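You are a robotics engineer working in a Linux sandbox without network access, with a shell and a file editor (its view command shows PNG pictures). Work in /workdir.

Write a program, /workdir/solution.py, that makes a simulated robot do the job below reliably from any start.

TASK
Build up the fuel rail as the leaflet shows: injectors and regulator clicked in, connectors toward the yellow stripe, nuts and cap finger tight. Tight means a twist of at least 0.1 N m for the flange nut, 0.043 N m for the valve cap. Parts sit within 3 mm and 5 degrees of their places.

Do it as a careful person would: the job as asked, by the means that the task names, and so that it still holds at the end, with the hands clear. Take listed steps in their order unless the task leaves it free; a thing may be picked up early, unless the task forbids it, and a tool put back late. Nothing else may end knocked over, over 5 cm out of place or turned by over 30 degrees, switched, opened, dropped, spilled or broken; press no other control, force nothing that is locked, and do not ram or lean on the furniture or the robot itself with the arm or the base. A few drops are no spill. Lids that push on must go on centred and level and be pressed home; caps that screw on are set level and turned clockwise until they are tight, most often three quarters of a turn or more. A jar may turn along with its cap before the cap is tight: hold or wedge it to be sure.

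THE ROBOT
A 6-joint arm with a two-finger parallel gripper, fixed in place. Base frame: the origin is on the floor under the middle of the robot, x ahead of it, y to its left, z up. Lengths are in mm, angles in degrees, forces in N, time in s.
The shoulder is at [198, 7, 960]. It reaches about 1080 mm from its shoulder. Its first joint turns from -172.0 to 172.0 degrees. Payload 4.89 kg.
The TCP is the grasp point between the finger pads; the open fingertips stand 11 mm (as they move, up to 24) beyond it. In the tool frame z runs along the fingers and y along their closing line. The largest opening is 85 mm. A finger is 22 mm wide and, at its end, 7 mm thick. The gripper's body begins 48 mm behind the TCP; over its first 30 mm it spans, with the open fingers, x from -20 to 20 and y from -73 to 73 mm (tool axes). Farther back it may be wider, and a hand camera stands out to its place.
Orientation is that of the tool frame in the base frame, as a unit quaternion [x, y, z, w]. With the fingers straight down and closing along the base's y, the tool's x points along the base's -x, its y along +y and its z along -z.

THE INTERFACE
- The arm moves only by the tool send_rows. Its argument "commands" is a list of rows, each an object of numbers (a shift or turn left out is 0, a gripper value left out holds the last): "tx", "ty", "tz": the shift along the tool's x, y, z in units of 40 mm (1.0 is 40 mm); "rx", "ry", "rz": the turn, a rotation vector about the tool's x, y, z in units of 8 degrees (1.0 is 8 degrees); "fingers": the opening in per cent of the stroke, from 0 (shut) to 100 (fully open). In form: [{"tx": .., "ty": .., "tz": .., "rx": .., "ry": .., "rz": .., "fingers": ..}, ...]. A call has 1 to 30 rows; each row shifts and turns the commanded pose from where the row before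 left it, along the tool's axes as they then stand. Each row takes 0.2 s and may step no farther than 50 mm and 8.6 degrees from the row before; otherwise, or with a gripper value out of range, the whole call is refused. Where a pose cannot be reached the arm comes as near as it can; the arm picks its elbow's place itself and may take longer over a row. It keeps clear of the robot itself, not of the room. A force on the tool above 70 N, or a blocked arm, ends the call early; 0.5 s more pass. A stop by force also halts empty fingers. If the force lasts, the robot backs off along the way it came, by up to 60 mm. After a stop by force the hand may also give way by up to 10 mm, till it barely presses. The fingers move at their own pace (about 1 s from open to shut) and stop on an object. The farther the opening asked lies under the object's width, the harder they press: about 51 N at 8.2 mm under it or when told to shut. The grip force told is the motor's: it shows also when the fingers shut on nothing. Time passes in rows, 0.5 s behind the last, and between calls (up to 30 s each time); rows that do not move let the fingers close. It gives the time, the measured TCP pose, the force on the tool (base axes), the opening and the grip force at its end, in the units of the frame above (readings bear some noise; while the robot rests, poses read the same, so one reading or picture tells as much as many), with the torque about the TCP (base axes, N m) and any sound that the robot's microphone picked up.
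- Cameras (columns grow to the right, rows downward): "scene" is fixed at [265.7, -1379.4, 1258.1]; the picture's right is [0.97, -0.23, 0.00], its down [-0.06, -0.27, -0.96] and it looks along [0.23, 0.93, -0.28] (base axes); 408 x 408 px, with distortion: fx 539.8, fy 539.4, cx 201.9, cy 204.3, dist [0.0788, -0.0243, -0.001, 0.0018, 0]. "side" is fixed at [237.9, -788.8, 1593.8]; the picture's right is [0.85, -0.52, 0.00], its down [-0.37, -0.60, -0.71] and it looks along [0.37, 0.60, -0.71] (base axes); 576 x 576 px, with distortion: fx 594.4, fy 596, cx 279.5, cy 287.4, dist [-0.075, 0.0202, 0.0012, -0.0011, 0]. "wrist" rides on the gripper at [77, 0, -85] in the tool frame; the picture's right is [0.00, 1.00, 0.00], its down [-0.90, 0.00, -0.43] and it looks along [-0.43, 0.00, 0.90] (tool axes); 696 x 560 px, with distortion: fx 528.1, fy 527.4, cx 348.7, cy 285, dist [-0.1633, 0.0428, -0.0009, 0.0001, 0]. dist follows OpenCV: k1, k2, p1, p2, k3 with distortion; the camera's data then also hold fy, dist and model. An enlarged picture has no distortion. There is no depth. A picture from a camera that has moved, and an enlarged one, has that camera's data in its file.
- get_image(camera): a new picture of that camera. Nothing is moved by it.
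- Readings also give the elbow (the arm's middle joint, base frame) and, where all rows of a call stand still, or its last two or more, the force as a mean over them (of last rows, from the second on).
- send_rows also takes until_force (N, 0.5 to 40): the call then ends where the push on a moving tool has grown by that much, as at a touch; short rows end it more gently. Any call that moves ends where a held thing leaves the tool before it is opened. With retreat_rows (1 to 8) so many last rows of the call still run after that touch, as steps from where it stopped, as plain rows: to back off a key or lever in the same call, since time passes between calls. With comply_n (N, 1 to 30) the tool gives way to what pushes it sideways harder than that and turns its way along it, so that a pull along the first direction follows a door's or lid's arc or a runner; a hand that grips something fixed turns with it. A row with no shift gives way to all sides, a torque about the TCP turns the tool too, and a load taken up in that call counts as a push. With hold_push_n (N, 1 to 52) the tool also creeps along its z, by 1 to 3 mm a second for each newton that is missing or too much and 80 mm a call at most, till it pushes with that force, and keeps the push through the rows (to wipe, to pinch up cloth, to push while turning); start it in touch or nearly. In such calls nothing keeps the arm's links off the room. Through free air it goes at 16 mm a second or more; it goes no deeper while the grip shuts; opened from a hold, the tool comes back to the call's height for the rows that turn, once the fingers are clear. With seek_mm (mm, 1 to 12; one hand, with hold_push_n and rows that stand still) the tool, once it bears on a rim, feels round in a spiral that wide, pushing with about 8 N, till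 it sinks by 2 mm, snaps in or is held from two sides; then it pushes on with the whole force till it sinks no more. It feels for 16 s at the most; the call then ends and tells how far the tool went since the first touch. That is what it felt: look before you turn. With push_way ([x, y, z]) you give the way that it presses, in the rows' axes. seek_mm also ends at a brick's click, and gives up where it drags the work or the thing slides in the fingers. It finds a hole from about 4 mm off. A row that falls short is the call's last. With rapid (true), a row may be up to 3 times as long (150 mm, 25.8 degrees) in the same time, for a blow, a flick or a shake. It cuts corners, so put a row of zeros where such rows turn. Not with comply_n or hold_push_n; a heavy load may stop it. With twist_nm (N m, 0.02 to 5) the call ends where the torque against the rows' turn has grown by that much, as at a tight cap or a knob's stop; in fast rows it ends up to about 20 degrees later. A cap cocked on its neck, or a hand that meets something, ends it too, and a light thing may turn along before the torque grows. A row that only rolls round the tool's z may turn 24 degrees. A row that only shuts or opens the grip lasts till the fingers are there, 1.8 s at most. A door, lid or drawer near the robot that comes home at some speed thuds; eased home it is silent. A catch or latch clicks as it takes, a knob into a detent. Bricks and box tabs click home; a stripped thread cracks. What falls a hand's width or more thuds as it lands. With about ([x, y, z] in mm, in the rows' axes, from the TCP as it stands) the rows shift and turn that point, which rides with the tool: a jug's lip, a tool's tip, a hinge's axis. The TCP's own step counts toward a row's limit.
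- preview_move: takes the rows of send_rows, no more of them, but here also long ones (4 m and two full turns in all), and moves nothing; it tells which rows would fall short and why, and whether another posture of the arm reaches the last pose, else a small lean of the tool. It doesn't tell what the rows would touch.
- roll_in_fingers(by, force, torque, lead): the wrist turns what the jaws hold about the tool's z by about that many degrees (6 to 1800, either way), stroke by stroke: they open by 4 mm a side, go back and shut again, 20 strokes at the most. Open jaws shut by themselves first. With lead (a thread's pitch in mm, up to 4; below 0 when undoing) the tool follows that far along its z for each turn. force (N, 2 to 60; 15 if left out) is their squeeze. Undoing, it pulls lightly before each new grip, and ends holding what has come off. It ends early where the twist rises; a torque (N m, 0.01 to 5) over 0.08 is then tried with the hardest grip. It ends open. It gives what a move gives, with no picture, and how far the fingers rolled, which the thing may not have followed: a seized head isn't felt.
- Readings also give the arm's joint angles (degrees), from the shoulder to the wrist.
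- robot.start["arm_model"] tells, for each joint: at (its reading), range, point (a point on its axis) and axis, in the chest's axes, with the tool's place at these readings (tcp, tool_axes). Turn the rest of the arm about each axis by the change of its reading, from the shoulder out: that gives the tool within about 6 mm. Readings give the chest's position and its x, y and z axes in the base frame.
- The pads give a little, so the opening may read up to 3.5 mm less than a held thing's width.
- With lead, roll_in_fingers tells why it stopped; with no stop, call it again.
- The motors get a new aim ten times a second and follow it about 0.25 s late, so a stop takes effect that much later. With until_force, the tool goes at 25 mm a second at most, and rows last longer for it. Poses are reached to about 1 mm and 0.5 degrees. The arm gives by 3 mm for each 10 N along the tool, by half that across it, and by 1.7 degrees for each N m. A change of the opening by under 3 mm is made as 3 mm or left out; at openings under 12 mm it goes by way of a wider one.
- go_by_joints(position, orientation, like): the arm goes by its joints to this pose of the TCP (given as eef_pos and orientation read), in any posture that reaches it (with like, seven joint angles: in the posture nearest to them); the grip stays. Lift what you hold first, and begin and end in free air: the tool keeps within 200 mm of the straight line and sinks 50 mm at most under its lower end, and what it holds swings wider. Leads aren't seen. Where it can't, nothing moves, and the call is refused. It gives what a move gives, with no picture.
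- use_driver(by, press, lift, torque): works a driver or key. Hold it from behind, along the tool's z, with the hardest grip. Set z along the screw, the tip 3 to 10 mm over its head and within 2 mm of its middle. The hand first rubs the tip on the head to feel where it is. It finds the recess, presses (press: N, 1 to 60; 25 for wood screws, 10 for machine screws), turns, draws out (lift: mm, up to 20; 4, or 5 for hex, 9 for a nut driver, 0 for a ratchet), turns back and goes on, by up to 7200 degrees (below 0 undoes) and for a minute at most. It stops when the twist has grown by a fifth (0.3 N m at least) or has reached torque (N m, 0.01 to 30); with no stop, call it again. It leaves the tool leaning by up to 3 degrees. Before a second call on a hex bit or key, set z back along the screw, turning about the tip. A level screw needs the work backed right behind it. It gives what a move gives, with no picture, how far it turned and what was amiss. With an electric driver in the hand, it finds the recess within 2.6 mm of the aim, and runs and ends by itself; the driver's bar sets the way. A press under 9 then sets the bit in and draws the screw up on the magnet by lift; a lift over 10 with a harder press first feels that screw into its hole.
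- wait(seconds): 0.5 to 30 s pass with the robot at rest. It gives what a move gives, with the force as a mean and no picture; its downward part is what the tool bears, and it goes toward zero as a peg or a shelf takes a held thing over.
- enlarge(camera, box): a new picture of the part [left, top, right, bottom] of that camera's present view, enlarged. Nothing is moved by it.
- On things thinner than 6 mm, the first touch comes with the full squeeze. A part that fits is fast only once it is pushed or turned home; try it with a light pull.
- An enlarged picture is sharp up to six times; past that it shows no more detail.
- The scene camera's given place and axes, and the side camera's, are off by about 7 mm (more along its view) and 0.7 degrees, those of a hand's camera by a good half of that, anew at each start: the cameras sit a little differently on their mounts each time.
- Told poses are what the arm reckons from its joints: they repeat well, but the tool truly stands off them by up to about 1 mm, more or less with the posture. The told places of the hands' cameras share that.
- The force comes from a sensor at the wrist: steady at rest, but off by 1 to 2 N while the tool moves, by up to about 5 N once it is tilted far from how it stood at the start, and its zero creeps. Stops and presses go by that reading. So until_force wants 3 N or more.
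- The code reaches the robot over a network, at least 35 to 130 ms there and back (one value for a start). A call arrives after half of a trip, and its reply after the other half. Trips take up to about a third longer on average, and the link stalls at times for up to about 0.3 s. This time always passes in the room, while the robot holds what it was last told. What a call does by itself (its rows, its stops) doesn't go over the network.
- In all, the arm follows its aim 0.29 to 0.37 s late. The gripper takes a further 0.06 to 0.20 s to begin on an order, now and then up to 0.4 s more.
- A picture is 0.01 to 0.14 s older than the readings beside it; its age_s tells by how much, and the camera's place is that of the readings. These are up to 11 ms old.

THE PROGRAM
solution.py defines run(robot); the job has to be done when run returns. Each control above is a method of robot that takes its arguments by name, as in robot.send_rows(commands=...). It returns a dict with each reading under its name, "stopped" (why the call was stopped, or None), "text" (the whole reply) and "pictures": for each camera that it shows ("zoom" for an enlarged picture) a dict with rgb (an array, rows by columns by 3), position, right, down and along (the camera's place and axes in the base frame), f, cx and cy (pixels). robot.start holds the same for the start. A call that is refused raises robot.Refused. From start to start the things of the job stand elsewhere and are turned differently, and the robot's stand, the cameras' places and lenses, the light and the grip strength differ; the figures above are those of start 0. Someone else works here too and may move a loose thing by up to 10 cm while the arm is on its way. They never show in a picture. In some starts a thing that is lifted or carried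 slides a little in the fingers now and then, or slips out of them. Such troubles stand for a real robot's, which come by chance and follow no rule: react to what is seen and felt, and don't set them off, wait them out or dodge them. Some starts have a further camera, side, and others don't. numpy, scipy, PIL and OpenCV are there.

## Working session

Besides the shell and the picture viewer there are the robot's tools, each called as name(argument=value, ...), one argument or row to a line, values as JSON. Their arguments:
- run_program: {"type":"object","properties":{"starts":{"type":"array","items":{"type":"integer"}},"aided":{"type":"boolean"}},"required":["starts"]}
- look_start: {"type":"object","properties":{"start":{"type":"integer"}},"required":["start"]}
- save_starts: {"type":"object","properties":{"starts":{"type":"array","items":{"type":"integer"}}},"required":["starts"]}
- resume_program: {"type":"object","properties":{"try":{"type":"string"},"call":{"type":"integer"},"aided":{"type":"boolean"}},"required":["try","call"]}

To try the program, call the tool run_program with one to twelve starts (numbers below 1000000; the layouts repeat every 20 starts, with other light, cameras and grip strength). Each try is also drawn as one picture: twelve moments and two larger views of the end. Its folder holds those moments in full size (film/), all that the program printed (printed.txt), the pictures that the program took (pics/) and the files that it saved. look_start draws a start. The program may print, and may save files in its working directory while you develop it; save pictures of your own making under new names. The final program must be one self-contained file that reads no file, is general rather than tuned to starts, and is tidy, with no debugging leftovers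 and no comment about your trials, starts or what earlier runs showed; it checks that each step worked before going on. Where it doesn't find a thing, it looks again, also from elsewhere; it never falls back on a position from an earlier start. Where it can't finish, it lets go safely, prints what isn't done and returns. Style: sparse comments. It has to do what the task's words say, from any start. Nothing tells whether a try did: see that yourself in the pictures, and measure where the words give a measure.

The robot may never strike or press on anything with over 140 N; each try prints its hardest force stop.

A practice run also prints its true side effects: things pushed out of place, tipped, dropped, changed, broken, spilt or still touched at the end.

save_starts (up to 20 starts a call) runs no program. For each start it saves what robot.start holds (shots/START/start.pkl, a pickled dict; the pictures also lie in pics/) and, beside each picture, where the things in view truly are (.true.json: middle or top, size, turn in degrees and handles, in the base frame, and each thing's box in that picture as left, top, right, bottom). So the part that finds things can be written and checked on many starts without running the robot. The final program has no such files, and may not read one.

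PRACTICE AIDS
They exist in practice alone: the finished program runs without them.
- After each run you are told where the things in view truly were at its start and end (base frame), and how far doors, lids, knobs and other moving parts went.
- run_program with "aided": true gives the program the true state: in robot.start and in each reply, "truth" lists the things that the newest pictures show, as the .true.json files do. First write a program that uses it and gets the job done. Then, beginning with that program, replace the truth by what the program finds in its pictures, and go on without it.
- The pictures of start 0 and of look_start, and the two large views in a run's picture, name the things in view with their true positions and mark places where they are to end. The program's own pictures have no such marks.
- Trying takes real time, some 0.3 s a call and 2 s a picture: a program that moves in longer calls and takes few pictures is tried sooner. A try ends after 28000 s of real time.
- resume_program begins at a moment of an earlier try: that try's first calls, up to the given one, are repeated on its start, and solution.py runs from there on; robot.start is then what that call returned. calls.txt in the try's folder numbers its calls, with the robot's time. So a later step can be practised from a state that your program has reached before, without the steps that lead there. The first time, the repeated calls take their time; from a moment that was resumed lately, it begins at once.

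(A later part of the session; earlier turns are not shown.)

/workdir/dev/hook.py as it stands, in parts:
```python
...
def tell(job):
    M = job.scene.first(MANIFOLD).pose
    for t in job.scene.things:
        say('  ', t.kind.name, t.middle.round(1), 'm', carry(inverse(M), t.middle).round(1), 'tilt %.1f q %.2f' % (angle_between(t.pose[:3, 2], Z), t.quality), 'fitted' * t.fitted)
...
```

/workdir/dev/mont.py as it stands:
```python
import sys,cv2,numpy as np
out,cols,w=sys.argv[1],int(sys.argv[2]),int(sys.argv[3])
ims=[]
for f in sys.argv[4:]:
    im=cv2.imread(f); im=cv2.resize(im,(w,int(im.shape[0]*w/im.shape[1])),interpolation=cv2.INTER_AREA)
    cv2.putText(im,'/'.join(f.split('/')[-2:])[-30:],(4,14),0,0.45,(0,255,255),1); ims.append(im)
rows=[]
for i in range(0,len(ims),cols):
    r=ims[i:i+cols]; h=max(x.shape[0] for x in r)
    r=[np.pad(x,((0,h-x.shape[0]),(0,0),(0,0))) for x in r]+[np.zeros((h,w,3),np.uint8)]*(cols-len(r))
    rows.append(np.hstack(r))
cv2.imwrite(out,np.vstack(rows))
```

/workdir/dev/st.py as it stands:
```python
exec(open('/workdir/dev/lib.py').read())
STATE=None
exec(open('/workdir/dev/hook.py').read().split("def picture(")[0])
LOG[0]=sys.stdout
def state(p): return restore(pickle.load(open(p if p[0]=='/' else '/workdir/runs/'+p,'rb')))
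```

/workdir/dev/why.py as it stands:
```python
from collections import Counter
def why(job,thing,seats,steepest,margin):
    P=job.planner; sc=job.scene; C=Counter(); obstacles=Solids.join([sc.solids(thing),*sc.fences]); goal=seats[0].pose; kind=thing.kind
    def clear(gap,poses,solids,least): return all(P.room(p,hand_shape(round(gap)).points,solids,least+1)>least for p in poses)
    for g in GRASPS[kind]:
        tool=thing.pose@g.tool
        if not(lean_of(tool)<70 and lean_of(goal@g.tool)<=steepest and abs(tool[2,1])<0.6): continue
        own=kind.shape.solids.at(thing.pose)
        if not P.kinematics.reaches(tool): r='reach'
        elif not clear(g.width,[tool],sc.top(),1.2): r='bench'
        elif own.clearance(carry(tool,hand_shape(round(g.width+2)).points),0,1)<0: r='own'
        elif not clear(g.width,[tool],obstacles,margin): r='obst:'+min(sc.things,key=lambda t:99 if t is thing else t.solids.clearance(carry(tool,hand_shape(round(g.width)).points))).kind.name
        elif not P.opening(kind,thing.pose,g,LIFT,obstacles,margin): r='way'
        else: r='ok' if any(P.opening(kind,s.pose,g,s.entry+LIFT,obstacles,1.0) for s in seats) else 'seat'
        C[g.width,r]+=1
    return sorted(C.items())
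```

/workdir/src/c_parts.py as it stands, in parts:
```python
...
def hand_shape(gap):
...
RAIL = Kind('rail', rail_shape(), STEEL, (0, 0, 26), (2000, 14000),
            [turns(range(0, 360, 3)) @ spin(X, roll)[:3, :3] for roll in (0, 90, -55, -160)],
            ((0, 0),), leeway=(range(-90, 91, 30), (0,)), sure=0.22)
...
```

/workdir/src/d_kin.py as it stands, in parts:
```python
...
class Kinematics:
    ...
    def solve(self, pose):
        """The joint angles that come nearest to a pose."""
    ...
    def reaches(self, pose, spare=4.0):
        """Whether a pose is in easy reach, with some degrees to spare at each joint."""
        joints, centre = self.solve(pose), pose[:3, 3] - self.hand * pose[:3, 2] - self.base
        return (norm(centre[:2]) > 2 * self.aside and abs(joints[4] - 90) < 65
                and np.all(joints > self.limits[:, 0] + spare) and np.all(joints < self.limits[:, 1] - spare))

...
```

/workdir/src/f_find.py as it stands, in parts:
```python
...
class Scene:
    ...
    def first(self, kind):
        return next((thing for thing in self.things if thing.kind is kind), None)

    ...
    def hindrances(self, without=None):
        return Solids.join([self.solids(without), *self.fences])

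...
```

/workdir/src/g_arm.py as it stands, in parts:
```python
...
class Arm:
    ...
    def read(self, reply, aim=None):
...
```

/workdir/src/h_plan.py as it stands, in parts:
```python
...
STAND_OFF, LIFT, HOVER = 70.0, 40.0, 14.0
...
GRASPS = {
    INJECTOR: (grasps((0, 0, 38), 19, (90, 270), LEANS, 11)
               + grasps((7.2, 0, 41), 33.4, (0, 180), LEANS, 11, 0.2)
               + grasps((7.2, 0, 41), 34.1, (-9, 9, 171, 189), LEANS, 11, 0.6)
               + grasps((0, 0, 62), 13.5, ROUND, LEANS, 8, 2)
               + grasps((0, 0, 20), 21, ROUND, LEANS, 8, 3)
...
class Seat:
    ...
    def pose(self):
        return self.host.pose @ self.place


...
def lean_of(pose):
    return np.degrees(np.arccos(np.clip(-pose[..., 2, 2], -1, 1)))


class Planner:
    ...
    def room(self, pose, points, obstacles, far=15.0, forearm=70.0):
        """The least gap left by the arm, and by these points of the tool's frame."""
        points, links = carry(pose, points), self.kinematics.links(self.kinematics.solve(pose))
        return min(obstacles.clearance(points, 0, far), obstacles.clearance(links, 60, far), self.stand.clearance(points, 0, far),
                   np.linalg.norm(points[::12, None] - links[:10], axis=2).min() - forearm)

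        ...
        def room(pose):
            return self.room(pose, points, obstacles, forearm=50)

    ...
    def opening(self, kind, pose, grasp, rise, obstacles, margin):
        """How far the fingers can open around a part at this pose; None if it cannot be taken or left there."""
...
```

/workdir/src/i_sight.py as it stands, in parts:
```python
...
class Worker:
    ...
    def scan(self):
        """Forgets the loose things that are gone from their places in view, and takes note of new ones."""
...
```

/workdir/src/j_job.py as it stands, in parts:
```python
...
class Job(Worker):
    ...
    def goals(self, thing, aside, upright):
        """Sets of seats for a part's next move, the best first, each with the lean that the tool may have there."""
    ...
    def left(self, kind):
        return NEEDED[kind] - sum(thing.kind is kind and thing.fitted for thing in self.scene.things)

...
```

run_program(
  starts=[8,12,17,18,19,20,22,24,25,26,27,29],
)

```text
start 8: the program ran to its end; ended at 1118 s after 380 calls; force stops 1, the hardest at 70 N; side effects: none; picture: runs/022_start8/film.png
truly, at the start (base frame, mm): fuel rail middle [481.0, 32.0, 763.0], turned -79.0 degrees; green injector middle [612.0, 119.0, 752.0], turned 99.0 degrees; green injector middle [831.0, 281.0, 749.0], turned -81.0 degrees; green injector middle [731.0, 241.0, 749.0], turned 26.0 degrees; green injector middle [565.0, 371.0, 749.0], turned 58.0 degrees; flange nut middle [730.0, -127.0, 745.0], turned -102.0 degrees; flange nut middle [512.0, -436.0, 745.0], turned -128.0 degrees; pressure regulator middle [468.0, -212.0, 759.0], turned -7.0 degrees; valve cap middle [586.0, -322.0, 748.0], turned 109.0 degrees
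truly, at the end (base frame, mm): fuel rail middle [622.0, -60.0, 859.0], turned -90.0 degrees; green injector middle [603.0, -35.0, 812.0], turned -92.0 degrees; green injector middle [603.0, -105.0, 812.0], turned -89.0 degrees; green injector middle [603.0, 35.0, 812.0], turned -89.0 degrees; green injector middle [603.0, -175.0, 812.0], turned -91.0 degrees; flange nut middle [638.0, -140.0, 875.0], turned -135.0 degrees; flange nut middle [638.0, 0.0, 875.0], turned -105.0 degrees; pressure regulator middle [609.0, -195.0, 897.0], turned -67.0 degrees; valve cap middle [609.0, 55.0, 882.0], turned 141.0 degrees; leaflet middle [926.0, -38.0, 873.0], turned -95.0 degrees
The fuel rail is built up.
robot time 1118.2 calls 380

start 12: the program ran to its end; ended at 1283 s after 471 calls; force stops 0; side effects: none; picture: runs/022_start12/film.png
truly, at the start (base frame, mm): fuel rail middle [757.0, 81.0, 763.0], turned -1.0 degrees; green injector middle [978.0, 161.0, 749.0], turned -127.0 degrees; green injector middle [727.0, 278.0, 749.0], turned 66.0 degrees; green injector middle [937.0, 254.0, 749.0], turned 31.0 degrees; green injector middle [882.0, 1.0, 749.0], turned 83.0 degrees; flange nut middle [855.0, -151.0, 745.0], turned -154.0 degrees; flange nut middle [731.0, -409.0, 745.0], turned 36.0 degrees; pressure regulator middle [756.0, -472.0, 758.0], turned -30.0 degrees; valve cap middle [699.0, -567.0, 748.0], turned -89.0 degrees
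truly, at the end (base frame, mm): fuel rail middle [772.0, -160.0, 859.0], turned -90.0 degrees; green injector middle [753.0, -65.0, 812.0], turned -92.0 degrees; green injector middle [753.0, -205.0, 812.0], turned -92.0 degrees; green injector middle [753.0, -275.0, 812.0], turned -89.0 degrees; green injector middle [753.0, -135.0, 812.0], turned -89.0 degrees; flange nut middle [788.0, -240.0, 875.0], turned -164.0 degrees; flange nut middle [788.0, -100.0, 875.0], turned 31.0 degrees; pressure regulator middle [759.0, -295.0, 897.0], turned -106.0 degrees; valve cap middle [759.0, -45.0, 882.0], turned -59.0 degrees; leaflet middle [1066.0, -174.0, 873.0], turned -99.0 degrees
Setback: the injector is not in the fingers.
Setback: the injector is not in the fingers.
Setback: the injector is not in the fingers.
Setback: the valve cap does not go in.
The fuel rail is built up.
robot time 1283.1 calls 471

start 17: the program ran to its end; ended at 1174 s after 426 calls; force stops 0; side effects: none; picture: runs/022_start17/film.png
truly, at the start (base frame, mm): fuel rail middle [897.0, 33.0, 763.0], turned -178.0 degrees; green injector middle [834.0, -87.0, 752.0], turned -2.0 degrees; green injector middle [686.0, -148.0, 754.0], turned 154.0 degrees; green injector middle [880.0, 113.0, 749.0], turned -22.0 degrees; green injector middle [917.0, -181.0, 749.0], turned 43.0 degrees; flange nut middle [933.0, -354.0, 745.0], turned 12.0 degrees; flange nut middle [675.0, -601.0, 745.0], turned -152.0 degrees; pressure regulator middle [660.0, -302.0, 758.0], turned 41.0 degrees; valve cap middle [870.0, -489.0, 748.0], turned 88.0 degrees
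truly, at the end (base frame, mm): fuel rail middle [772.0, -210.0, 859.0], turned -90.0 degrees; green injector middle [753.0, -255.0, 812.0], turned -89.0 degrees; green injector middle [753.0, -185.0, 812.0], turned -88.0 degrees; green injector middle [753.0, -115.0, 812.0], turned -89.0 degrees; green injector middle [753.0, -325.0, 812.0], turned -88.0 degrees; flange nut middle [788.0, -150.0, 875.0], turned 76.0 degrees; flange nut middle [788.0, -290.0, 875.0], turned -135.0 degrees; pressure regulator middle [759.0, -345.0, 897.0], turned 164.0 degrees; valve cap middle [759.0, -95.0, 882.0], turned -127.0 degrees; leaflet middle [1087.0, -238.0, 873.0], turned -83.0 degrees
Setback: the injector is not in the fingers.
The fuel rail is built up.
robot time 1173.6 calls 426

start 18: the program ran to its end; ended at 1106 s after 383 calls; force stops 0; side effects: none; picture: runs/022_start18/film.png
truly, at the start (base frame, mm): fuel rail middle [660.0, 118.0, 763.0], turned 0.0 degrees; green injector middle [867.0, 139.0, 749.0], turned 143.0 degrees; green injector middle [517.0, 209.0, 749.0], turned 54.0 degrees; green injector middle [696.0, 313.0, 749.0], turned -124.0 degrees; green injector middle [672.0, 47.0, 757.0], turned -138.0 degrees; flange nut middle [543.0, -230.0, 745.0], turned 82.0 degrees; flange nut middle [650.0, -463.0, 745.0], turned 16.0 degrees; pressure regulator middle [668.0, -552.0, 758.0], turned 167.0 degrees; valve cap middle [521.0, -281.0, 748.0], turned -107.0 degrees
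truly, at the end (base frame, mm): fuel rail middle [672.0, -110.0, 859.0], turned -90.0 degrees; green injector middle [653.0, -85.0, 812.0], turned -92.0 degrees; green injector middle [653.0, -155.0, 812.0], turned -89.0 degrees; green injector middle [653.0, -15.0, 812.0], turned -92.0 degrees; green injector middle [653.0, -225.0, 812.0], turned -91.0 degrees; flange nut middle [688.0, -190.0, 875.0], turned 73.0 degrees; flange nut middle [688.0, -50.0, 875.0], turned 47.0 degrees; pressure regulator middle [659.0, -245.0, 897.0], turned -149.0 degrees; valve cap middle [659.0, 5.0, 882.0], turned -75.0 degrees
Setback: the injector is not where the fingers sought it.
The fuel rail is built up.
robot time 1105.6 calls 383

start 19: the program ran to its end; ended at 1100 s after 391 calls; force stops 0; side effects: none; picture: runs/022_start19/film.png
truly, at the start (base frame, mm): fuel rail middle [840.0, -6.0, 763.0], turned 95.0 degrees; green injector middle [750.0, 216.0, 749.0], turned 25.0 degrees; green injector middle [725.0, 376.0, 750.0], turned 130.0 degrees; green injector middle [707.0, 110.0, 753.0], turned 92.0 degrees; green injector middle [634.0, -18.0, 752.0], turned 165.0 degrees; flange nut middle [613.0, -424.0, 745.0], turned -91.0 degrees; flange nut middle [851.0, -258.0, 745.0], turned -23.0 degrees; pressure regulator middle [771.0, -265.0, 758.0], turned 105.0 degrees; valve cap middle [599.0, -173.0, 748.0], turned -136.0 degrees
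truly, at the end (base frame, mm): fuel rail middle [722.0, -60.0, 859.0], turned -90.0 degrees; green injector middle [703.0, 35.0, 812.0], turned -88.0 degrees; green injector middle [703.0, -105.0, 812.0], turned -88.0 degrees; green injector middle [703.0, -175.0, 812.0], turned -92.0 degrees; green injector middle [703.0, -35.0, 812.0], turned -89.0 degrees; flange nut middle [738.0, 0.0, 875.0], turned -126.0 degrees; flange nut middle [738.0, -140.0, 875.0], turned -45.0 degrees; pressure regulator middle [709.0, -195.0, 897.0], turned -137.0 degrees; valve cap middle [709.0, 55.0, 882.0], turned -107.0 degrees; leaflet middle [1043.0, -85.0, 873.0], turned -82.0 degrees
The fuel rail is built up.
robot time 1099.7 calls 391

start 20: the program ran to its end; ended at 1187 s after 403 calls; force stops 0; side effects: none; picture: runs/022_start20/film.png
truly, at the start (base frame, mm): fuel rail middle [582.0, 102.0, 763.0], turned -11.0 degrees; green injector middle [664.0, 11.0, 753.0], turned 86.0 degrees; green injector middle [506.0, -239.0, 749.0], turned -16.0 degrees; green injector middle [812.0, 228.0, 749.0], turned 16.0 degrees; green injector middle [499.0, -116.0, 749.0], turned -40.0 degrees; flange nut middle [729.0, -248.0, 745.0], turned 107.0 degrees; flange nut middle [752.0, -479.0, 745.0], turned 52.0 degrees; pressure regulator middle [610.0, -404.0, 759.0], turned 149.0 degrees; valve cap middle [792.0, -400.0, 748.0], turned -31.0 degrees
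truly, at the end (base frame, mm): fuel rail middle [623.0, -160.0, 859.0], turned -90.0 degrees; green injector middle [603.0, -205.0, 812.0], turned -91.0 degrees; green injector middle [603.0, -135.0, 812.0], turned -91.0 degrees; green injector middle [603.0, -275.0, 812.0], turned -87.0 degrees; green injector middle [603.0, -65.0, 812.0], turned -89.0 degrees; flange nut middle [638.0, -240.0, 875.0], turned 74.0 degrees; flange nut middle [638.0, -100.0, 875.0], turned 45.0 degrees; pressure regulator middle [610.0, -295.0, 897.0], turned -120.0 degrees; valve cap middle [609.0, -45.0, 882.0], turned -13.0 degrees; leaflet middle [941.0, -82.0, 873.0], turned -83.0 degrees
Setback: the injector is not in the fingers.
The fuel rail is built up.
robot time 1186.8 calls 403

start 22: the program ran to its end; ended at 1141 s after 387 calls; force stops 0; side effects: none; picture: runs/022_start22/film.png
truly, at the start (base frame, mm): fuel rail middle [395.0, 161.0, 763.0], turned 106.0 degrees; green injector middle [654.0, 153.0, 749.0], turned 169.0 degrees; green injector middle [644.0, -26.0, 753.0], turned 8.0 degrees; green injector middle [695.0, 251.0, 749.0], turned 29.0 degrees; green injector middle [567.0, 117.0, 749.0], turned -156.0 degrees; flange nut middle [475.0, -350.0, 745.0], turned -14.0 degrees; flange nut middle [778.0, -371.0, 745.0], turned 159.0 degrees; pressure regulator middle [688.0, -284.0, 758.0], turned -7.0 degrees; valve cap middle [706.0, -532.0, 748.0], turned 4.0 degrees
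truly, at the end (base frame, mm): fuel rail middle [572.0, -110.0, 859.0], turned -90.0 degrees; green injector middle [553.0, -15.0, 812.0], turned -92.0 degrees; green injector middle [553.0, -85.0, 812.0], turned -89.0 degrees; green injector middle [553.0, -225.0, 812.0], turned -91.0 degrees; green injector middle [553.0, -155.0, 812.0], turned -88.0 degrees; flange nut middle [588.0, -190.0, 875.0], turned -16.0 degrees; flange nut middle [588.0, -50.0, 875.0], turned 165.0 degrees; pressure regulator middle [559.0, -245.0, 897.0], turned -122.0 degrees; valve cap middle [559.0, 5.0, 882.0], turned 53.0 degrees; leaflet middle [894.0, -119.0, 873.0], turned -78.0 degrees
The fuel rail is built up.
robot time 1141.0 calls 387

start 24: the program ran to its end; ended at 1194 s after 402 calls; force stops 0; side effects: none; picture: runs/022_start24/film.png
truly, at the start (base frame, mm): fuel rail middle [741.0, 84.0, 763.0], turned -164.0 degrees; green injector middle [645.0, 201.0, 749.0], turned 66.0 degrees; green injector middle [677.0, 288.0, 749.0], turned 11.0 degrees; green injector middle [748.0, 348.0, 749.0], turned 107.0 degrees; green injector middle [974.0, 137.0, 749.0], turned -20.0 degrees; flange nut middle [590.0, -112.0, 745.0], turned -78.0 degrees; flange nut middle [679.0, -476.0, 745.0], turned 26.0 degrees; pressure regulator middle [600.0, -230.0, 758.0], turned -21.0 degrees; valve cap middle [932.0, -455.0, 748.0], turned -60.0 degrees
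truly, at the end (base frame, mm): fuel rail middle [772.0, -110.0, 859.0], turned -90.0 degrees; green injector middle [753.0, -15.0, 812.0], turned -88.0 degrees; green injector middle [753.0, -155.0, 812.0], turned -89.0 degrees; green injector middle [753.0, -225.0, 812.0], turned -88.0 degrees; green injector middle [753.0, -85.0, 812.0], turned -92.0 degrees; flange nut middle [788.0, -50.0, 875.0], turned -78.0 degrees; flange nut middle [788.0, -190.0, 875.0], turned 47.0 degrees; pressure regulator middle [759.0, -245.0, 897.0], turned -119.0 degrees; valve cap middle [759.0, 5.0, 882.0], turned 47.0 degrees
Setback: the injector is not in the fingers.
The fuel rail is built up.
robot time 1193.8 calls 402

start 25: the program ran to its end; ended at 370 s after 199 calls; force stops 0; side effects: none; picture: runs/022_start25/film.png
truly, at the start (base frame, mm): fuel rail middle [439.0, 28.0, 763.0], turned -115.0 degrees; green injector middle [659.0, 353.0, 749.0], turned -10.0 degrees; green injector middle [671.0, 131.0, 749.0], turned 136.0 degrees; green injector middle [584.0, 58.0, 755.0], turned 90.0 degrees; green injector middle [632.0, 265.0, 749.0], turned 127.0 degrees; flange nut middle [533.0, -357.0, 745.0], turned 1.0 degrees; flange nut middle [712.0, -212.0, 745.0], turned -172.0 degrees; pressure regulator middle [694.0, -117.0, 758.0], turned -27.0 degrees; valve cap middle [508.0, -483.0, 748.0], turned -134.0 degrees
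truly, at the end (base frame, mm): fuel rail middle [439.0, 28.0, 763.0], turned -115.0 degrees; green injector middle [553.0, -225.0, 812.0], turned -91.0 degrees; green injector middle [553.0, -85.0, 812.0], turned -88.0 degrees; green injector middle [553.0, -15.0, 812.0], turned -89.0 degrees; green injector middle [553.0, -155.0, 812.0], turned -88.0 degrees; flange nut middle [533.0, -357.0, 745.0], turned 1.0 degrees; flange nut middle [712.0, -212.0, 745.0], turned -172.0 degrees; pressure regulator middle [694.0, -117.0, 758.0], turned -27.0 degrees; valve cap middle [508.0, -483.0, 748.0], turned -134.0 degrees
Setback: there is no room to take the rail.
Setback: there is no room to take the rail.
Setback: there is no room to take the rail.
Setback: there is no room to take the rail.
Setback: there is no room to take the rail.
Setback: there is no room to take the rail.
Setback: there is no room to take the rail.
Setback: there is no room to take the rail.
Setback: there is no room to take the rail.
Stopped: there is no room to take the rail.
Not fitted: 1 x rail, 2 x flange nut, 1 x regulator, 1 x valve cap
robot time 370.4 calls 199

start 26: the program ran to its end; ended at 1179 s after 397 calls; force stops 0; side effects: none; picture: runs/022_start26/film.png
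truly, at the start (base frame, mm): fuel rail middle [594.0, 272.0, 763.0], turned -1.0 degrees; green injector middle [692.0, 194.0, 749.0], turned -42.0 degrees; green injector middle [527.0, -95.0, 749.0], turned 153.0 degrees; green injector middle [625.0, 9.0, 756.0], turned 108.0 degrees; green injector middle [544.0, 22.0, 753.0], turned 137.0 degrees; flange nut middle [475.0, -177.0, 745.0], turned -69.0 degrees; flange nut middle [597.0, -520.0, 745.0], turned -46.0 degrees; pressure regulator middle [686.0, -325.0, 761.0], turned 9.0 degrees; valve cap middle [467.0, -491.0, 748.0], turned -179.0 degrees
truly, at the end (base frame, mm): fuel rail middle [622.0, -160.0, 859.0], turned -90.0 degrees; green injector middle [603.0, -205.0, 812.0], turned -91.0 degrees; green injector middle [603.0, -65.0, 812.0], turned -91.0 degrees; green injector middle [603.0, -135.0, 812.0], turned -91.0 degrees; green injector middle [603.0, -275.0, 812.0], turned -91.0 degrees; flange nut middle [638.0, -240.0, 875.0], turned -77.0 degrees; flange nut middle [638.0, -100.0, 875.0], turned -15.0 degrees; pressure regulator middle [609.0, -295.0, 897.0], turned -136.0 degrees; valve cap middle [609.0, -45.0, 882.0], turned -153.0 degrees
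Setback: the injector is not in the fingers.
Setback: the rail is not in the fingers.
The fuel rail is built up.
robot time 1178.8 calls 397

start 27: the program ran to its end; ended at 657 s after 331 calls; force stops 0; side effects: none; picture: runs/022_start27/film.png
truly, at the start (base frame, mm): fuel rail middle [715.0, 322.0, 763.0], turned -2.0 degrees; green injector middle [625.0, 574.0, 749.0], turned 85.0 degrees; green injector middle [772.0, 225.0, 749.0], turned 90.0 degrees; green injector middle [717.0, 535.0, 749.0], turned 104.0 degrees; green injector middle [736.0, 138.0, 754.0], turned -30.0 degrees; flange nut middle [501.0, 15.0, 745.0], turned -105.0 degrees; flange nut middle [752.0, -262.0, 745.0], turned -169.0 degrees; pressure regulator middle [793.0, 59.0, 758.0], turned -163.0 degrees; valve cap middle [614.0, -182.0, 748.0], turned -159.0 degrees
truly, at the end (base frame, mm): fuel rail middle [722.0, 334.0, 755.0], turned -9.0 degrees; green injector middle [653.0, -25.0, 812.0], turned -88.0 degrees; green injector middle [653.0, 115.0, 812.0], turned -89.0 degrees; green injector middle [653.0, 45.0, 812.0], turned -89.0 degrees; green injector middle [653.0, 185.0, 812.0], turned -91.0 degrees; flange nut middle [501.0, 15.0, 745.0], turned -105.0 degrees; flange nut middle [752.0, -262.0, 745.0], turned -169.0 degrees; pressure regulator middle [793.0, 59.0, 758.0], turned -163.0 degrees; valve cap middle [614.0, -182.0, 748.0], turned -159.0 degrees; leaflet middle [1001.0, 170.0, 873.0], turned -95.0 degrees
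Setback: the injector is not in the fingers.
Setback: the injector is not in the fingers.
Setback: the injector is not in the fingers.
Setback: the injector is not in the fingers.
Setback: the rail is not in the fingers.
Setback: there is no room to take the rail.
Setback: there is no room to take the rail.
Setback: there is no room to take the rail.
Setback: there is no room to take the rail.
Setback: there is no room to take the rail.
Setback: there is no room to take the rail.
Setback: there is no room to take the rail.
Setback: there is no room to take the rail.
Stopped: there is no room to take the rail.
Not fitted: 1 x rail, 2 x flange nut, 1 x regulator, 1 x valve cap
robot time 656.8 calls 331

start 29: the program ran to its end; ended at 1023 s after 347 calls; force stops 0; side effects: none; picture: runs/022_start29/film.png
truly, at the start (base frame, mm): fuel rail middle [689.0, 37.0, 763.0], turned 4.0 degrees; green injector middle [542.0, 335.0, 749.0], turned -172.0 degrees; green injector middle [885.0, 113.0, 749.0], turned 141.0 degrees; green injector middle [651.0, 286.0, 749.0], turned 80.0 degrees; green injector middle [596.0, 137.0, 749.0], turned -38.0 degrees; flange nut middle [616.0, -378.0, 745.0], turned 85.0 degrees; flange nut middle [538.0, -290.0, 745.0], turned -7.0 degrees; pressure regulator middle [679.0, -375.0, 758.0], turned 44.0 degrees; valve cap middle [576.0, -166.0, 748.0], turned 66.0 degrees
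truly, at the end (base frame, mm): fuel rail middle [672.0, -160.0, 859.0], turned -90.0 degrees; green injector middle [653.0, -275.0, 812.0], turned -88.0 degrees; green injector middle [653.0, -135.0, 812.0], turned -89.0 degrees; green injector middle [653.0, -205.0, 812.0], turned -88.0 degrees; green injector middle [653.0, -65.0, 812.0], turned -89.0 degrees; flange nut middle [688.0, -100.0, 875.0], turned 105.0 degrees; flange nut middle [688.0, -240.0, 875.0], turned -16.0 degrees; pressure regulator middle [659.0, -295.0, 897.0], turned 30.0 degrees; valve cap middle [659.0, -45.0, 882.0], turned 86.0 degrees; leaflet middle [1001.0, -206.0, 873.0], turned -98.0 degrees
The fuel rail is built up.
robot time 1022.9 calls 347
```

```bash
cd /workdir && cat > dev/odd.sh <<'E'
#!/bin/bash
# odd.sh RUN : only the moves with something unusual
cd /workdir; python3 dev/sum.py "$@" | sed 's/ scan()//g; s/stopped in row \([0-9]*\): the held thing left[^!]*/slip@\1 /; s/heard: thud//; s/Trouble //' | grep -v "^survey" | grep "^==\|!!\|SEEK\|STOP\|noplan\|q0\.[0-3]\|CRASH" | uniq -f1 | cut -c1-${W:-200}
E
chmod +x dev/odd.sh; dev/odd.sh 022
```

```text
== 022_start25
187  noplan noplan loc189(q0.42 2mm 1d) noplan !!there is no room to take the rail
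189  noplan !!there is no room to take the rail
189  noplan noplan loc191(q0.49 1mm 1d) noplan !!there is no room to take the rail
191  noplan !!there is no room to take the rail
191  noplan noplan loc193(q0.4 0mm 0d) noplan !!there is no room to take the rail
193  noplan !!there is no room to take the rail
193  noplan noplan loc195(q0.48 1mm 0d) noplan !!there is no room to take the rail
195  noplan !!there is no room to take the rail
195  noplan noplan loc197(q0.39 0mm 0d) noplan !!there is no room to take the rail
== 022_start27
29 inj w33 47/60>bloc loc32(q0.68 5mm 2d) STOP37:slip@4 !!the injector is not in the fingers
86 inj w34 2/2>bench STOP95:slip@3 !!the injector is not in the fingers
96 inj w34 2/2>bench scan(inj.75) loc101(q0.82 3mm 12d) STOP109:slip@5 !!the injector is not in the fingers
256 inj w34 32/60>bloc thud, thud STOP263:, thud slip@6 !!the injector is not in the fingers
310 rai w22 0/0>mani thud STOP318: slip@7 !!the rail is not in the fingers
319  scan(rai.53) noplan noplan noplan !!there is no room to take the rail
323  noplan !!there is no room to take the rail
323  noplan noplan noplan !!there is no room to take the rail
325  noplan !!there is no room to take the rail
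325  noplan noplan noplan !!there is no room to take the rail
327  noplan !!there is no room to take the rail
327  noplan noplan noplan !!there is no room to take the rail
329  noplan !!there is no room to take the rail
== 022_start29
== 022_start19
== 022_start18
24 inj w14 33/60>bloc hold34(q0.31 [0 0 0] [ 2  0 -2]) left0.3/-0.1
158 inj w14 34/60>bloc loc165(q0.78 8mm 82d) loc168(q0.69 7mm 1d) !!the injector is not where the fingers sought it
236 rai w22 0/0>mani left0.3/0.6 ver(q0.35 z-0.3)
== 022_start8
325 reg w37 0/0>rail left0.5/1.8 ver(q0.65 z2.1) press * stops so far: 1, the hardest at 70 N STOP349:heard: snap stops so far: 1, the hardest at 70 N stopped in row 9: the
== 022_start17
170 inj w34 32/60>bloc STOP176:slip@4 !!the injector is not in the fingers
346 reg w37 30/60>bloc loc348(q0.57 4mm 0d) host355(q0.35 0.6) PUSH left0.9/1.2
== 022_start22
358 cap w16 0/0>rail hold367(q0.47 [0 0 0] [0 0 0]) PUSH SEEK left0.3/2.4 ver(q0.85 z0.0) rolled 1038
== 022_start20
162 inj w34 2/2>bench STOP171:slip@3 !!the injector is not in the fingers
246 rai w22 0/0>mani left0.7/-0.1 ver(q0.39 z0.4)
347 reg w37 0/0>rail PUSH SEEK left0.9/3.5 ver(q0.68 z1.7) press *
== 022_start24
106 inj w19 45/60>bloc loc108(q0.82 3mm 12d) loc111(q0.85 11mm 36d) STOP117:slip@3 !!the injector is not in the fingers
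== 022_start26
117 inj w21 9/9>bench STOP127:slip@4 !!the injector is not in the fingers
230 rai w22 0/0>mani STOP237:slip@3 !!the rail is not in the fingers
238 rai w22 0/0>mani scan(rai.59) left0.4/2.9 ver(q0.38 z0.3)
== 022_start12
134 inj w14 6/6>bench STOP143:slip@3 !!the injector is not in the fingers
187 inj w34 13/13>bench STOP197:slip@7 !!the injector is not in the fingers
198 inj w34 2/2>bench scan(inj.75) STOP211:slip@7 !!the injector is not in the fingers
212 inj w34 32/60>bloc STOP213:slip@3 
253 rai w22 0/0>mani left0.6/0.1 ver(q0.37 z0.1)
399 cap w16 0/0>rail hold408(q0.51 [ 2  0 -5] [0 0 0]) PUSH SEEK PUSH SEEK hold428(q0.45 [0 0 0] [0 0 0]) PUSH SEEK !!the valve cap does not go in
```

```bash
cd /workdir && grep -B8 -A6 "above 70\|70 N\|force on the tool r" runs/022_start8/log.txt | cut -c1-260 | head -30; ls runs/022_start25/state_* | sort -V | tail -12 | head -4;  ls runs/022_start27/state_* | sort -V | tail -11 | head -4
```

```text
341 951.0 rows commands=2 -> [606.7, -194.9, 908.9] F [0.6, -0.3, 2.5] gap 36.3 38.3  | 
342 952.2 rows commands=2 -> [606.8, -194.9, 909.0] F [0.3, -0.7, 0.1] gap 36.3 38.6  | 
343 953.5 rows commands=[51.0] -> [606.8, -195.0, 909.0] F [-0.2, -0.8, 0.0] gap 51.3 0.0  | 
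344 955.4 rows commands=5 -> [606.6, -195.1, 978.4] F [-0.4, 0.0, -1.7] gap 51.3 0.2  | 
  verify 345 regulator q 0.65 [ 0.09  0.2   2.09 -0.12  0.24 -0.  ]
346 957.1 rows commands=[13.0] -> [606.6, -195.2, 978.4] F [-0.7, 0.0, -1.6] gap 13.2 0.1  | 
347 958.2 rows commands=2 -> [608.5, -195.8, 948.8] F [-0.7, -0.8, -0.6] gap 13.2 0.1  | 
348 959.8 rows commands=2 until_force=8 -> [608.8, -196.2, 937.3] F [-0.2, -0.4, 0.2] gap 13.2 0.0 STOP | stopped in row 2: touch
349 962.1 rows commands=14 hold_push_n=52 -> [609.7, -196.9, 936.3] F [-1.1, -2.3, 3.6] gap 13.2 2.2 STOP | heard: snap stops so far: 1, the hardest at 70 N stopped in row 9: the force on the tool passed its limit at 70 N (the readings are from after the stop)
350 963.3 rows commands=2 -> [609.5, -196.8, 936.8] F [-0.2, -0.8, -0.9] gap 12.8 0.0  | stops so far: 1, the hardest at 70 N
351 964.6 rows commands=3 -> [608.4, -195.5, 964.7] F [0.2, -1.1, -1.2] gap 12.8 0.0  | stops so far: 1, the hardest at 70 N
## checkpoint 351
  plan valve cap w 15.7 at [ 0.   -0.   28.46] leans 0 0 open 29.7 29.7 rail [-125.     0.    38.3] 0.1s
  plan valve cap w 15.7 at [ 0.   -0.   28.46] leans 0 0 open 29.7 29.7 rail [-125.     0.    38.3] 0.1s
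352 965.9 rows commands=[29.7] -> [608.4, -195.5, 964.7] F [0.2, -1.0, -1.1] gap 29.9 0.1  | stops so far: 1, the hardest at 70 N
353 968.7 rows commands=10 -> [585.8, -323.6, 835.7] F [-0.2, -1.0, -0.9] gap 29.9 0.1  | stops so far: 1, the hardest at 70 N
  locate 354 valve cap q 0.89 moved [0.04 1.08 0.  ] [0. 0. 0.] foot 738.0 tilt 0.0 0.3s
  plan valve cap w 15.7 at [ 0.   -0.   28.46] leans 0 0 open 29.7 29.7 rail [-125.     0.    38.3] 0.1s
355 970.5 rows commands=3 -> [585.7, -322.4, 815.9] F [-0.4, -0.8, -0.8] gap 29.7 0.0  | stops so far: 1, the hardest at 70 N
356 973.5 rows commands=4 until_force=8 -> [585.4, -322.3, 765.3] F [0.6, -0.8, 0.0] gap 29.9 0.0  | stops so far: 1, the hardest at 70 N
357 975.0 rows commands=[0.0] -> [585.4, -322.3, 765.3] F [0.4, -0.5, -0.1] gap 15.6 38.4  | stops so far: 1, the hardest at 70 N
358 976.4 rows commands=3 -> [585.3, -322.3, 805.7] F [0.5, 0.1, -1.4] gap 15.6 39.2  | stops so far: 1, the hardest at 70 N
359 980.8 rows commands=18 -> [607.5, 54.9, 919.2] F [-0.5, -0.7, -0.1] gap 15.6 38.7  | stops so far: 1, the hardest at 70 N
  hold 360 q 0.65 shift [-0.63 -0.43 -0.37] foot [-0.63 -0.47 -0.37] turn [ 0.25 -0.05  0.  ]
  host 361 rail q 0.60 [-0.2   0.67  0.35  0.    0.    0.17] z 834.19
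362 982.4 rows commands=2 -> [608.8, 54.4, 915.1] F [-0.9, -0.3, -0.2] gap 15.6 39.2  | stops so far: 1, the hardest at 70 N
363 983.8 rows commands=3 -> [608.5, 54.4, 907.8] F [0.4, -0.3, -0.1] gap 15.6 39.7  | stops so far: 1, the hardest at 70 N
  above [-0.12 -0.25  8.37] lean 0.4
364 985.0 rows commands=2 until_force=5 -> [608.3, 54.8, 902.5] F [-1.4, -0.7, -0.1] gap 15.6 38.5 STOP | stops so far: 1, the hardest at 70 N stopped in row 2: touch
365 987.4 rows commands=8 hold_push_n=6 -> [608.3, 54.8, 902.5] F [-2.5, -0.6, 6.7] gap 15.6 38.8  | stops so far: 1, the hardest at 70 N
runs/022_start25/state_43.pkl
runs/022_start25/state_63.pkl
runs/022_start25/state_79.pkl
runs/022_start25/state_106.pkl
runs/022_start27/state_210.pkl
runs/022_start27/state_238.pkl
runs/022_start27/state_256.pkl
runs/022_start27/state_264.pkl
```

```bash
cd /workdir && cat > /tmp/t.py <<'E'
exec(open('/workdir/dev/st.py').read()); exec(open('/workdir/dev/why.py').read())
job=state('022_start25/state_191.pkl'); P=job.planner; K=P.kinematics; th=job.scene.first(RAIL); tell(job)
print(K.base,K.hand,K.wrist,K.aside)
for g in GRASPS[RAIL]:
    if abs(g.cost)<0.01:
        t=th.pose@g.tool; print(round(float(lean_of(t))),K.solve(t).round(),K.reaches(t),round(P.room(t,hand_shape(22).points,job.scene.hindrances(th)),1),P.opening(RAIL,th.pose,g,LIFT,job.scene.hindrances(th),1))
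for seats,steep in job.goals(th,False,360):
    print(len(seats),steep, seats and why(job,th,seats,steep,1))
E
python3 /tmp/t.py
```

```text
   manifold [ 559.6 -119.4  809.7] m [ 0.  0. 70.] tilt 0.0 q 0.74 
   leaflet [ 838.1 -231.1  870.5] m [111.9 278.4 130.9] tilt 0.0 q 0.63 
   regulator block [ 608.7 -389.6  747.9] m [270.3  49.    8.2] tilt 0.0 q 1.00 
   valve cap [ 506.3 -482.7  747. ] m [363.3 -53.4   7.3] tilt 0.0 q 0.88 
   flange nut [ 710.6 -212.   744.2] m [ 92.7 151.    4.5] tilt 0.0 q 0.85 
   flange nut [ 532.  -356.5  744.2] m [237.1 -27.7   4.5] tilt 0.0 q 0.70 
   regulator [ 692.7 -116.4  757.4] m [ -2.9 133.1  17.7] tilt 90.0 q 0.70 
   injector [552.7 -84.3 812. ] m [-35.1  -6.9  72.3] tilt 0.0 q 0.80 fitted
   injector [552.3 -14.3 812.2] m [-105.    -7.3   72.5] tilt 0.0 q 0.76 fitted
   injector block [558.8 245.5 751.1] m [-364.9   -0.6   11.4] tilt 0.0 q 0.99 
   injector [ 552.9 -224.4  812.5] m [105.   -6.7  72.8] tilt 0.0 q 0.82 fitted
   injector [ 552.6 -154.2  812.3] m [34.8 -7.  72.6] tilt 0.0 q 0.75 fitted
   rail [427.6  34.3 768.2] m [-153.7 -132.    28.4] tilt 84.6 q 0.47 
[ 60.1  -0.1 960. ] 241.98704 99.93443999999994 133.96684156936638
85 [  24.   52.  137.  152.  174. -146.] False -6.5 None
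85 [ 23.  79. 127. 272. 166. 112.] False -55.6 None
84 [ 17.  84. 131. 295. 146.  98.] False -60.4 None
85 [ -0.  95. 137. 315. 114.  94.] False -45.9 None
85 [ -57. -241.  140.  -19.   42.   87.] False 15.0 None
86 [ -88. -215.  161.  -98.    6.  -40.] False 15.0 None
87 [-107.  107.  168.  189.   37.  -81.] False 15.0 None
87 [-107.  107.  168.  189.   37.   99.] False 15.0 None
86 [ -88. -215.  161.  -98.    6.  140.] False 15.0 None
85 [ -57. -241.  140.  -19.   42.  -93.] False 15.0 None
85 [ -0.  95. 137. 315. 114. -86.] False -54.7 None
84 [ 17.  84. 131. 295. 146. -82.] False -64.1 None
85 [ 23.  79. 127. 272. 166. -68.] False -57.9 None
85 [ 24.  52. 137. 152. 174.  34.] False -19.1 None
1 1 []
0 62 []
0 62 []
0 62 []
4 62 []
60 62 []
```

```bash
cd /workdir && python3 dev/mont.py /tmp/a.png 3 560 $(ls runs/022_start27/o_3[23]*_loc.jpg | head -4) runs/022_start25/o_191_loc.jpg runs/022_start26/$(ls runs/022_start26 | grep "o_2[45]._ver" | head -1); sed -n '/^317 /,/^323 /p' runs/022_start27/log.txt | cut -c1-200
```

```text
317 622.2 rows commands=3 -> [725.0, 308.8, 817.3] F [-1.3, -0.2, -3.0] gap 21.8 40.2  | 
318 624.3 rows commands=19 -> [720.9, 254.2, 949.6] F [-1.5, 0.4, -0.7] gap 0.0 31.9 STOP | heard: thud stopped in row 7: the held thing left the tool; the commanded pose is now the measured one
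319 625.9 wait seconds=1.0 -> [720.9, 254.1, 949.5] F [-1.4, 0.6, -0.8] gap 0.0 32.3  | 
#! Trouble the rail is not in the fingers
## checkpoint 319
320 627.7 rows commands=5 -> [770.3, 252.9, 1048.2] F [-1.4, -0.1, -0.8] gap 0.0 32.0  | 
  scan 321 new [('rail', np.float64(0.53))] gone [] 1.2s
  plan rail NONE 0.8s
  plan rail NONE 0.8s
322 632.8 rows commands=7 -> [697.8, 348.1, 876.2] F [-0.8, -1.6, 0.0] gap 0.0 32.3  | 
  locate 323 rail q 0.57 moved [-0.85  0.59 -1.53] [ 0.56 -0.45 -0.78] foot 738.9 tilt 47.3 1.5s
  plan rail NONE 0.8s
#! Trouble there is no room to take the rail
## checkpoint 323
  plan rail NONE 0.8s
#! Trouble there is no room to take the rail
## checkpoint 323
  plan rail NONE 0.8s
  plan rail NONE 0.8s
324 638.7 rows commands=2 -> [697.4, 349.4, 874.4] F [-0.1, -1.5, 0.4] gap 0.0 31.8  | 
  locate 325 rail q 0.60 moved [ 0.16 -0.16  0.13] [-0.06 -0.1  -0.05] foot 738.9 tilt 47.3 1.2s
  plan rail NONE 0.8s
#! Trouble there is no room to take the rail
## checkpoint 325
  plan rail NONE 0.8s
#! Trouble there is no room to take the rail
## checkpoint 325
  plan rail NONE 0.8s
  plan rail NONE 0.8s
326 644.4 rows commands=2 -> [697.5, 349.4, 874.5] F [0.0, -1.5, 0.5] gap 0.0 32.2  | 
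  locate 327 rail q 0.58 moved [ 0.   -0.02  0.19] [-0.08 -0.11 -0.1 ] foot 738.9 tilt 47.4 1.2s
  plan rail NONE 0.8s
#! Trouble there is no room to take the rail
## checkpoint 327
  plan rail NONE 0.8s
#! Trouble there is no room to take the rail
## checkpoint 327
  plan rail NONE 0.8s
  plan rail NONE 0.8s
328 650.1 rows commands=2 -> [697.4, 349.4, 874.5] F [-0.3, -1.3, 0.3] gap 0.0 31.5  | 
  locate 329 rail q 0.59 moved [-0.    0.03 -0.17] [-0.01  0.12  0.11] foot 738.9 tilt 47.4 1.2s
  plan rail NONE 0.8s
#! Trouble there is no room to take the rail
## checkpoint 329
  plan rail NONE 0.8s
#! Trouble there is no room to take the rail
330 654.9 rows commands=6 -> [697.3, 349.0, 1069.2] F [-0.4, 0.1, -0.4] gap 0.0 31.6  | 
331 656.8 rows commands=[85.2] -> [697.4, 349.1, 1069.1] F [-0.5, 0.2, -0.7] gap 85.1 0.1  | Traceback (most recent call last):
  File "/workdir/dev/mont.py", line 5, in <module>
    im=cv2.imread(f); im=cv2.resize(im,(w,int(im.shape[0]*w/im.shape[1])),interpolation=cv2.INTER_AREA)
                                              ^^^^^^^^
AttributeError: 'NoneType' object has no attribute 'shape'
```

View /tmp/a.png

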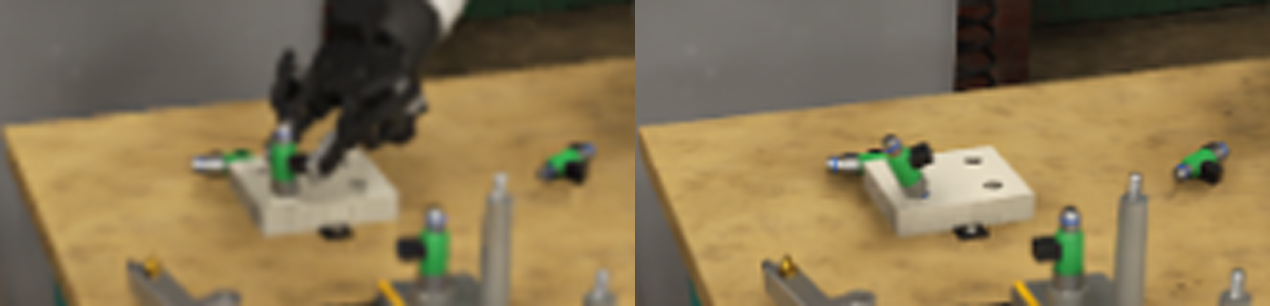

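```bash
cd /workdir && grep -n "rail" runs/022_start25/log.txt | head -5 | cut -c1-200; python3 dev/mont.py /tmp/a.png 2 696 runs/022_start25/o_189_loc.jpg runs/022_start25/o_191_loc.jpg runs/022_start27/o_323_loc.jpg $(ls runs/022_start26/o_*_ver.jpg | sed -n 5p)
```

```text
10:  scan 24 new [('injector block', np.float64(0.99)), ('rail', np.float64(0.34)), ('injector', np.float64(0.82)), ('injector', np.float64(0.75))] gone [] 7.7s
12:  scan 26 new [('rail', np.float64(0.47))] gone [] 1.4s
25:   rail [426.2  32.8 768.5] m [-152.5 -132.1   29.5] tilt 85.7 q 0.47 
236:  plan rail NONE 1.1s
237:  plan rail NONE 1.1s
```

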